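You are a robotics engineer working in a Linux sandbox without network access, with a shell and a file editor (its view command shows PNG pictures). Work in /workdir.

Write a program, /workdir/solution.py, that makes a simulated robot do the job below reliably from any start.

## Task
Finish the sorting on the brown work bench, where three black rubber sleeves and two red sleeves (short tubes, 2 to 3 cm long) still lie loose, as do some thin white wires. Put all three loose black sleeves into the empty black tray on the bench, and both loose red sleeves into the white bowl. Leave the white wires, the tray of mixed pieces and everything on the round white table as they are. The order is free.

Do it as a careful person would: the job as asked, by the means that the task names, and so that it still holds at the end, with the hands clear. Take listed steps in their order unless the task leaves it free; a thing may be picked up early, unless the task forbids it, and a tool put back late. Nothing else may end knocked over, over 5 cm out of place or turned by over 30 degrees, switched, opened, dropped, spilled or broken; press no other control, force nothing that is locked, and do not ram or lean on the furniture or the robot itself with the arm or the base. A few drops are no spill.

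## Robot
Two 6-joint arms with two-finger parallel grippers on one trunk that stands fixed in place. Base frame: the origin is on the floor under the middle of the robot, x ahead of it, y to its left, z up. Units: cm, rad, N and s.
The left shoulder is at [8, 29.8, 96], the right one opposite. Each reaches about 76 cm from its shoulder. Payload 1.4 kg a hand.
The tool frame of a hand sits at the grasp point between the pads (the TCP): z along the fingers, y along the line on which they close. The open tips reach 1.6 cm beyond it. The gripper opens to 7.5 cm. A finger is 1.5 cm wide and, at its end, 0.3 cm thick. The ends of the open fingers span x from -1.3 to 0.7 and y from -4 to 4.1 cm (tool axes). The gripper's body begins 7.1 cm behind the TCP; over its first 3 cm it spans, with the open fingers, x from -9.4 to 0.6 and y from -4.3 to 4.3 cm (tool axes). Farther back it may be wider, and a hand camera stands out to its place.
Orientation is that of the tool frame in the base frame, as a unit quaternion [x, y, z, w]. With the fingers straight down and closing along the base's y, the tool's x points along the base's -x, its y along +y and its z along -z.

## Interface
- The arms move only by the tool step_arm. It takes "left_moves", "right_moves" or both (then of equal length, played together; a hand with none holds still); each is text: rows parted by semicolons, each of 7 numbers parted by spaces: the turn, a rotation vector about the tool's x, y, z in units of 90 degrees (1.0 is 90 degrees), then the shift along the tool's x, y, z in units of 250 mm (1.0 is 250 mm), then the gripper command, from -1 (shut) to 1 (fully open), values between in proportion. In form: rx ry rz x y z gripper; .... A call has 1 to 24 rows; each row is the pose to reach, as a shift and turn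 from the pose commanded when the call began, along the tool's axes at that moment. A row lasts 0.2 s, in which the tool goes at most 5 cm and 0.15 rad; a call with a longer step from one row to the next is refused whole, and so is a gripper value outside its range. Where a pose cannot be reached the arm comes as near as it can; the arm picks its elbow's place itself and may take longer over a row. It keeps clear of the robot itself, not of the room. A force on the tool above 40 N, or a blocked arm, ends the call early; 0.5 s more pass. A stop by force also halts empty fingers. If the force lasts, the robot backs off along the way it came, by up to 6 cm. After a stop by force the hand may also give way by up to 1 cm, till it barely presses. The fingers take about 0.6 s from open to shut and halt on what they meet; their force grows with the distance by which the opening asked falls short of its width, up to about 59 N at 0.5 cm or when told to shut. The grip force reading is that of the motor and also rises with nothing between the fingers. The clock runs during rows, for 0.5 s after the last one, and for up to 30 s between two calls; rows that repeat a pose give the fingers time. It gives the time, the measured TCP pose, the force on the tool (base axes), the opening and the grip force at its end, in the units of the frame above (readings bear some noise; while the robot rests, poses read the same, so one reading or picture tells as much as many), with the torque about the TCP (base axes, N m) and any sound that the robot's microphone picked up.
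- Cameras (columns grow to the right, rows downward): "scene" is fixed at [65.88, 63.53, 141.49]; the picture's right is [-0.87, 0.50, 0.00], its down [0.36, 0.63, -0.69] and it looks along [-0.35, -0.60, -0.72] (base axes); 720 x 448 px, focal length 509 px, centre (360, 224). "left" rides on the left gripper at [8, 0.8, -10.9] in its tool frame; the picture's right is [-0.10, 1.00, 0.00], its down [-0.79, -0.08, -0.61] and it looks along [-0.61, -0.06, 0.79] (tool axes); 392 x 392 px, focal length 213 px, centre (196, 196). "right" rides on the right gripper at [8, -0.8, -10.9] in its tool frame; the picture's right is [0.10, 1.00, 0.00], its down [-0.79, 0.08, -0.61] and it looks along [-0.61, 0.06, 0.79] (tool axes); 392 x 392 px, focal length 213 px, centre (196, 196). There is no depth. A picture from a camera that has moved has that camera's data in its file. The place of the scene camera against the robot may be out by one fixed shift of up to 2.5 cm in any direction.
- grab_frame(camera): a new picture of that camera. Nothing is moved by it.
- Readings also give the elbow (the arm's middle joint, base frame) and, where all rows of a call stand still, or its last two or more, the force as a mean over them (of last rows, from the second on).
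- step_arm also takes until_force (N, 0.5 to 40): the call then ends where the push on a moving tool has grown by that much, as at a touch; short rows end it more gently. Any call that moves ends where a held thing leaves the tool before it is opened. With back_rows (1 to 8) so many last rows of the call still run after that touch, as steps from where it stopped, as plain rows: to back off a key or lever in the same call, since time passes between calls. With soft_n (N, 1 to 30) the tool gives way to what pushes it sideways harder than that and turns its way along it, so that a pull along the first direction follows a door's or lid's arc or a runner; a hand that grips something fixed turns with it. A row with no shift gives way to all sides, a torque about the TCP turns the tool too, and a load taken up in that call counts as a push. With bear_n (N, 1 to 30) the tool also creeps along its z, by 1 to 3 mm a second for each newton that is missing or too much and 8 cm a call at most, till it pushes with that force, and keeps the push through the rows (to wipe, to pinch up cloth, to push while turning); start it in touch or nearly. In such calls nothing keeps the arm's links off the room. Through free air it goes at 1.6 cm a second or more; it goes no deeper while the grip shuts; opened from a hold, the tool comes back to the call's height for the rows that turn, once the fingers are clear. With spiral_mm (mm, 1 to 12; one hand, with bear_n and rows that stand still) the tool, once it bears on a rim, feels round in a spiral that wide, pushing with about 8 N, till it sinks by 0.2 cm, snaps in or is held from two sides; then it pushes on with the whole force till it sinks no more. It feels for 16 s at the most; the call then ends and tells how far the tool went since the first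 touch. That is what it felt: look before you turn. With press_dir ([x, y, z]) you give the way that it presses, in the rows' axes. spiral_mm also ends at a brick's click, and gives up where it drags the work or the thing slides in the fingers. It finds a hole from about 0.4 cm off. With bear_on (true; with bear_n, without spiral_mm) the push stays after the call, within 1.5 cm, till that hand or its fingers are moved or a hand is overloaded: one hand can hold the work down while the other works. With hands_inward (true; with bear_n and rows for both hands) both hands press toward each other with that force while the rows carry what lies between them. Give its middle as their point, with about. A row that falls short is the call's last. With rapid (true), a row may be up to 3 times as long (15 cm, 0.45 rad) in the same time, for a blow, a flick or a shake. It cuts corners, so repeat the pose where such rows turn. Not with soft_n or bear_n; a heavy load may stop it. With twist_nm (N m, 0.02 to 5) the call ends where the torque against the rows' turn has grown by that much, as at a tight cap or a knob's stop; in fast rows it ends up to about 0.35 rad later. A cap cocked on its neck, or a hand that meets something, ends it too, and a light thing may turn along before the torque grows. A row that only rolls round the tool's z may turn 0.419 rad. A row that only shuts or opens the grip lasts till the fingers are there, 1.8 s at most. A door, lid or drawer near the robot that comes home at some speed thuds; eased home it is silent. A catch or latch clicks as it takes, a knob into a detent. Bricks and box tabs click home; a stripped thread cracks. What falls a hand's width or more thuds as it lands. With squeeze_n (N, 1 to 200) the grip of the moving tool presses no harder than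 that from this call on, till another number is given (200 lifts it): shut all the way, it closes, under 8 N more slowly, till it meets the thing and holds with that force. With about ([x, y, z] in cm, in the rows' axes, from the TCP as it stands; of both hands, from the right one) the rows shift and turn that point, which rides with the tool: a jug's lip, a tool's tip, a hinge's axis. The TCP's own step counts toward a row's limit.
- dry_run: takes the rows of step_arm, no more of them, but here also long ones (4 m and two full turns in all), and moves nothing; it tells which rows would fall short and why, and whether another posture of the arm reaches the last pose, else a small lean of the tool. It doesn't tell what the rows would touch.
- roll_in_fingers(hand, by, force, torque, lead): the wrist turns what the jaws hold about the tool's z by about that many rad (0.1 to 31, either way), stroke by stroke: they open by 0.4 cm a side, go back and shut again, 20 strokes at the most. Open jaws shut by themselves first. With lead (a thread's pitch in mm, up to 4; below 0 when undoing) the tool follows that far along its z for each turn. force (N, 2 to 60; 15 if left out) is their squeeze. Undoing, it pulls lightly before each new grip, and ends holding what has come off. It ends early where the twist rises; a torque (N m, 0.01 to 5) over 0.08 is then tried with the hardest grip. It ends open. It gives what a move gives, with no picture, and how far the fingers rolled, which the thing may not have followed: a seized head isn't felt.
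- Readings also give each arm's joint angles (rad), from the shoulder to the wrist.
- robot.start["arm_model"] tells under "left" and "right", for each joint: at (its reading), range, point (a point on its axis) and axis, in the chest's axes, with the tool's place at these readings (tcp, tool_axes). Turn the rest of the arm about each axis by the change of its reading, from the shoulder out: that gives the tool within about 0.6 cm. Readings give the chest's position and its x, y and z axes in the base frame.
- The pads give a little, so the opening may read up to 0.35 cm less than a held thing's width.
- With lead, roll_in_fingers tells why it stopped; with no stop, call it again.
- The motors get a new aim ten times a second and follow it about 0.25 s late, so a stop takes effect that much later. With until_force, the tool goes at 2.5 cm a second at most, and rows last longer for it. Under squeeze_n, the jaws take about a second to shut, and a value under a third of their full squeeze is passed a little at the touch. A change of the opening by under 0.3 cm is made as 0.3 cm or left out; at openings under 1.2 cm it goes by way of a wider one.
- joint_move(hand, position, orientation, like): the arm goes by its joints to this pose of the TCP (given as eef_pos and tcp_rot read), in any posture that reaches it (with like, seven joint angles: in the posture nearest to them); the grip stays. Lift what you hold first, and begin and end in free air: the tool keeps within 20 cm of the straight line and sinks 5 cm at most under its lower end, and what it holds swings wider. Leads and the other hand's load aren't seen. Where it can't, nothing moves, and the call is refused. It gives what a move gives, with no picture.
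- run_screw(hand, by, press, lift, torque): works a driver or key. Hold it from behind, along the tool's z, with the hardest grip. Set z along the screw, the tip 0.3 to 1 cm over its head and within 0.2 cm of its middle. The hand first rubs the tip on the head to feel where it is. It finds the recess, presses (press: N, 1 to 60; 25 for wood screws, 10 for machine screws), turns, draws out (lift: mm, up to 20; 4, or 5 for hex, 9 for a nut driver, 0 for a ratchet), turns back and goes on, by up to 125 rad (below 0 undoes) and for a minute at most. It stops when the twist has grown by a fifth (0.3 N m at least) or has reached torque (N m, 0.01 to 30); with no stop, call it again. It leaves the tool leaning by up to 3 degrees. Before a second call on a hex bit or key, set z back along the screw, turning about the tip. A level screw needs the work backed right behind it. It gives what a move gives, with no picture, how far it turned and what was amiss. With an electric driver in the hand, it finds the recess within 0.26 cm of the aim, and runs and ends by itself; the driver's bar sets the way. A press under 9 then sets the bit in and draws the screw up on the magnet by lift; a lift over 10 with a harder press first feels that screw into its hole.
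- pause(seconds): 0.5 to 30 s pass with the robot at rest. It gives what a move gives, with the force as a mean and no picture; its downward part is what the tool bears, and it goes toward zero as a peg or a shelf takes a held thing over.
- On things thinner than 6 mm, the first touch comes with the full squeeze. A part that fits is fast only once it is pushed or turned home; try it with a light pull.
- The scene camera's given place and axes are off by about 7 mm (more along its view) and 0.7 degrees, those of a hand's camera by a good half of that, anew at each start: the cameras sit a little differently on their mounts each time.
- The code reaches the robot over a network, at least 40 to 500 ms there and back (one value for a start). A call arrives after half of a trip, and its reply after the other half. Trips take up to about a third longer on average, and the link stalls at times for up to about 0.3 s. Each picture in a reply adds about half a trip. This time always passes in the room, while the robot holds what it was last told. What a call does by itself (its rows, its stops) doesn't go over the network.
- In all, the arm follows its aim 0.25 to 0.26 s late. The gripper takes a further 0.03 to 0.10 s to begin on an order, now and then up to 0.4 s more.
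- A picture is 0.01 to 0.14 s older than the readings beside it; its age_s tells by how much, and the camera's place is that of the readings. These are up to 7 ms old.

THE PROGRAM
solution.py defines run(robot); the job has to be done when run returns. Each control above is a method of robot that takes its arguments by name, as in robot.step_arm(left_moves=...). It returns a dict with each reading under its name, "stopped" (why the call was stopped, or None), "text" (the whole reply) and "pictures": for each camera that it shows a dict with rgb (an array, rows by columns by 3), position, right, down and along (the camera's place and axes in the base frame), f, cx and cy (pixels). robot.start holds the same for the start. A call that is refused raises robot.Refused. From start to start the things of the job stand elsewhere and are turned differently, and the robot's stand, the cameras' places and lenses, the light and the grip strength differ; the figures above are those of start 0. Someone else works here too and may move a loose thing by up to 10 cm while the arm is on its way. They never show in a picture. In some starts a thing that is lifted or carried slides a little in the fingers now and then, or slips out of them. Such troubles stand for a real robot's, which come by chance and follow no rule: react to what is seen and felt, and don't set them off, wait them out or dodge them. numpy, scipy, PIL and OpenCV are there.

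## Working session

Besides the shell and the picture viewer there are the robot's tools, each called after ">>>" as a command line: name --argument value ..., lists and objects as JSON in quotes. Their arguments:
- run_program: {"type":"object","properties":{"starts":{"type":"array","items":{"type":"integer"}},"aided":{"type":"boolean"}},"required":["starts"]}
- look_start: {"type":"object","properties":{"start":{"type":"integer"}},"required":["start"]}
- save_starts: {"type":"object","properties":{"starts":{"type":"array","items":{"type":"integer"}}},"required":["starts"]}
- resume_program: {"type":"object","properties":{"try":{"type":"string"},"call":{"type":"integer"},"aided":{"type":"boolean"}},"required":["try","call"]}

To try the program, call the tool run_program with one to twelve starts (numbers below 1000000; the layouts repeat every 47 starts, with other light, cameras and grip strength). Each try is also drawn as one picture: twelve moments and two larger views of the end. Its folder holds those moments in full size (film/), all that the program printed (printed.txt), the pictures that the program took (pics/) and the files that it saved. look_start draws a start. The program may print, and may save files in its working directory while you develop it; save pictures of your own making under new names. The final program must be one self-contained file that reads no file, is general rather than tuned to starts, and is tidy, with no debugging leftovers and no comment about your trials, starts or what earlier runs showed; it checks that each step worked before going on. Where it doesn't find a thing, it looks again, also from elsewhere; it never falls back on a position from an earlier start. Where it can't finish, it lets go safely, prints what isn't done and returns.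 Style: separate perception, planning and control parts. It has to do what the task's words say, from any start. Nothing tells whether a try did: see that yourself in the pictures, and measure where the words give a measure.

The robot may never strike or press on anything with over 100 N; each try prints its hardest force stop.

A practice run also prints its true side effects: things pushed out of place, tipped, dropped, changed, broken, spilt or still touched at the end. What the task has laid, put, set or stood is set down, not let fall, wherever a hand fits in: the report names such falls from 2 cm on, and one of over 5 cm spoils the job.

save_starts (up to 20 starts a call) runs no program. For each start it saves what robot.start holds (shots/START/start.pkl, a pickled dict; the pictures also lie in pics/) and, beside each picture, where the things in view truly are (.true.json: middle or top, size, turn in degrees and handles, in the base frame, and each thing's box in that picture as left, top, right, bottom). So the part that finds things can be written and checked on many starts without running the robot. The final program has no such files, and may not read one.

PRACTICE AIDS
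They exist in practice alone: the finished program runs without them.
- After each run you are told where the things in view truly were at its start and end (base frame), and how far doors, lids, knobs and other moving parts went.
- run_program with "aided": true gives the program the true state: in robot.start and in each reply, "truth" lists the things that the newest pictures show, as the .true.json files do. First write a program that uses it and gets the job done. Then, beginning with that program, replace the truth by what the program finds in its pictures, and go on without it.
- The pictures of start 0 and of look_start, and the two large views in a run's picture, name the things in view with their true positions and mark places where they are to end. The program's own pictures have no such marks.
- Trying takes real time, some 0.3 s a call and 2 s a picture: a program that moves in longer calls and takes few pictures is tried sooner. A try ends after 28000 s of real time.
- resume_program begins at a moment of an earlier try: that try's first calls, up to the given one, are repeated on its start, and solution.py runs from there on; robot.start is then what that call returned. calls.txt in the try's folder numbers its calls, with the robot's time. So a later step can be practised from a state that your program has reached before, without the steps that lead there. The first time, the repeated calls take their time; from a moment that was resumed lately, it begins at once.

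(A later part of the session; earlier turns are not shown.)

View /workdir/dev/final_ends.png

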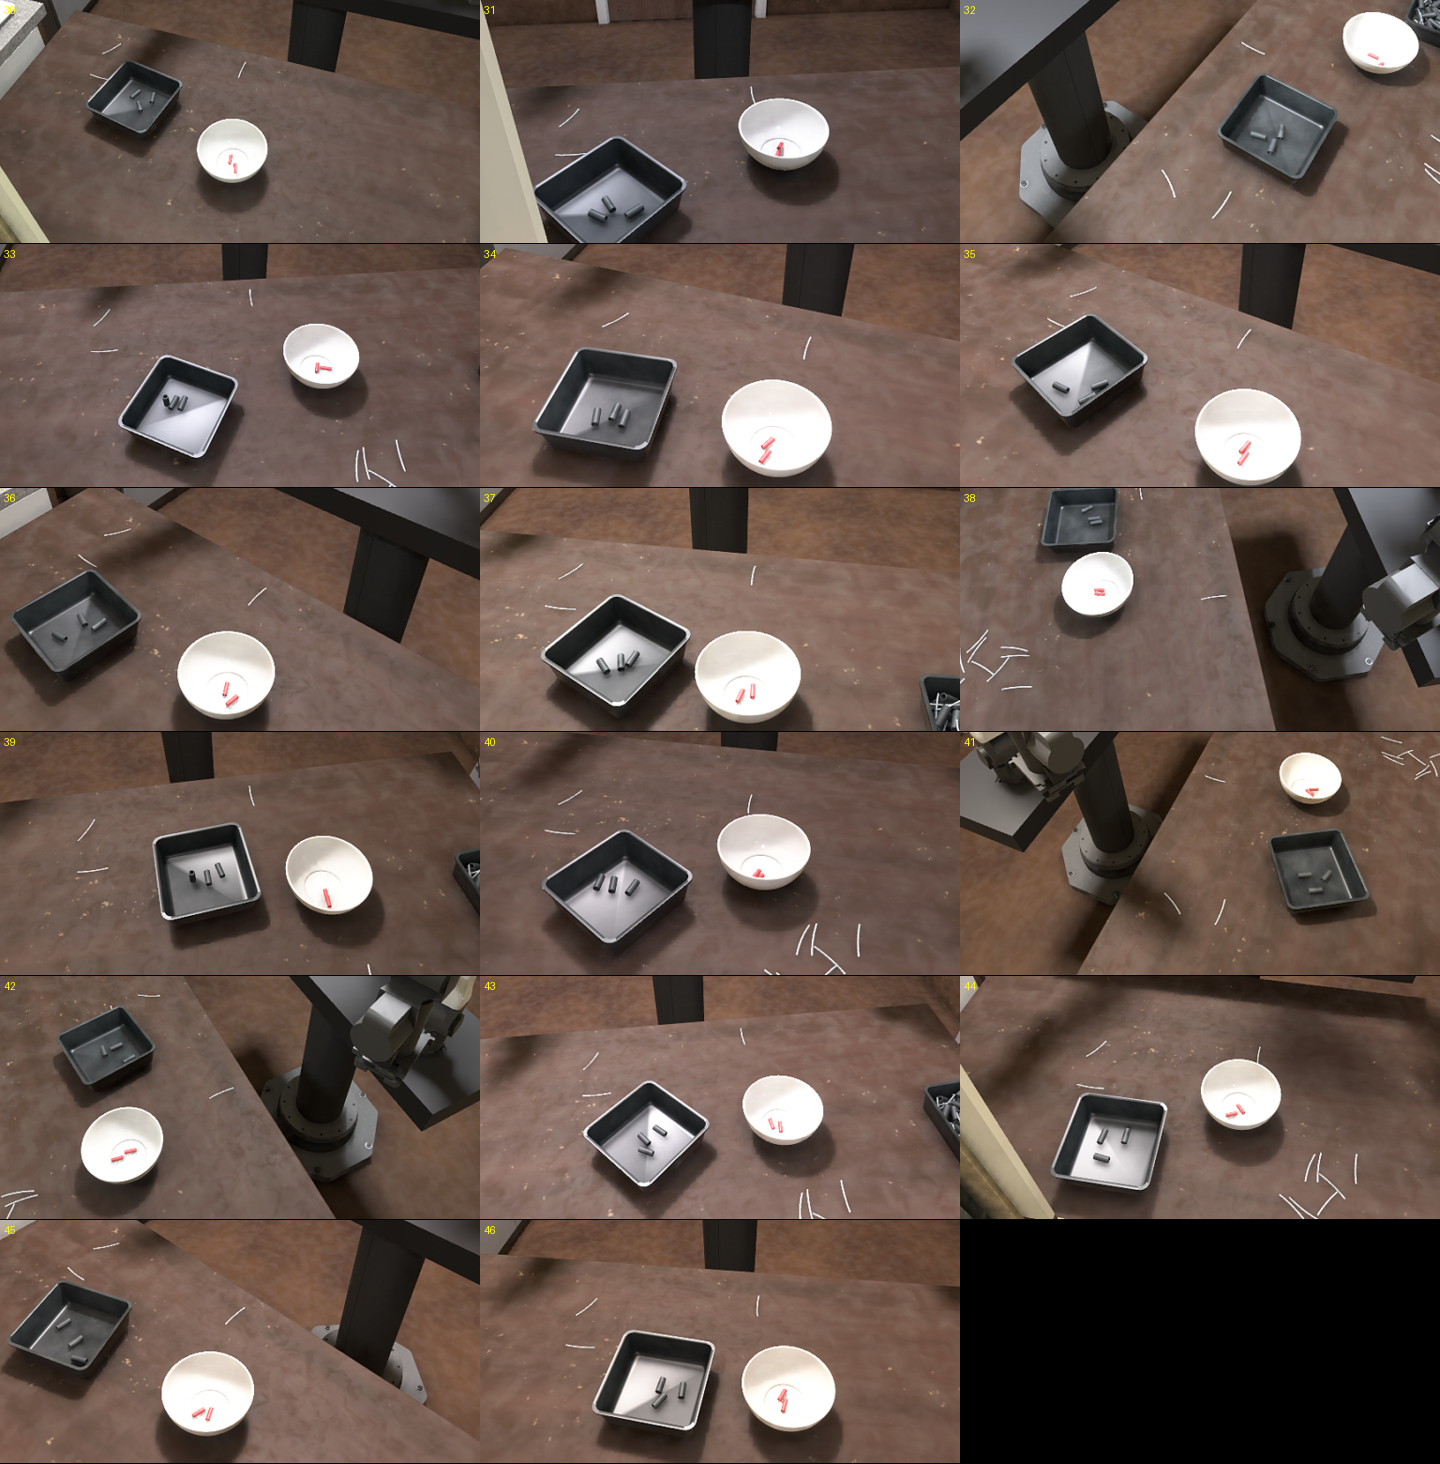

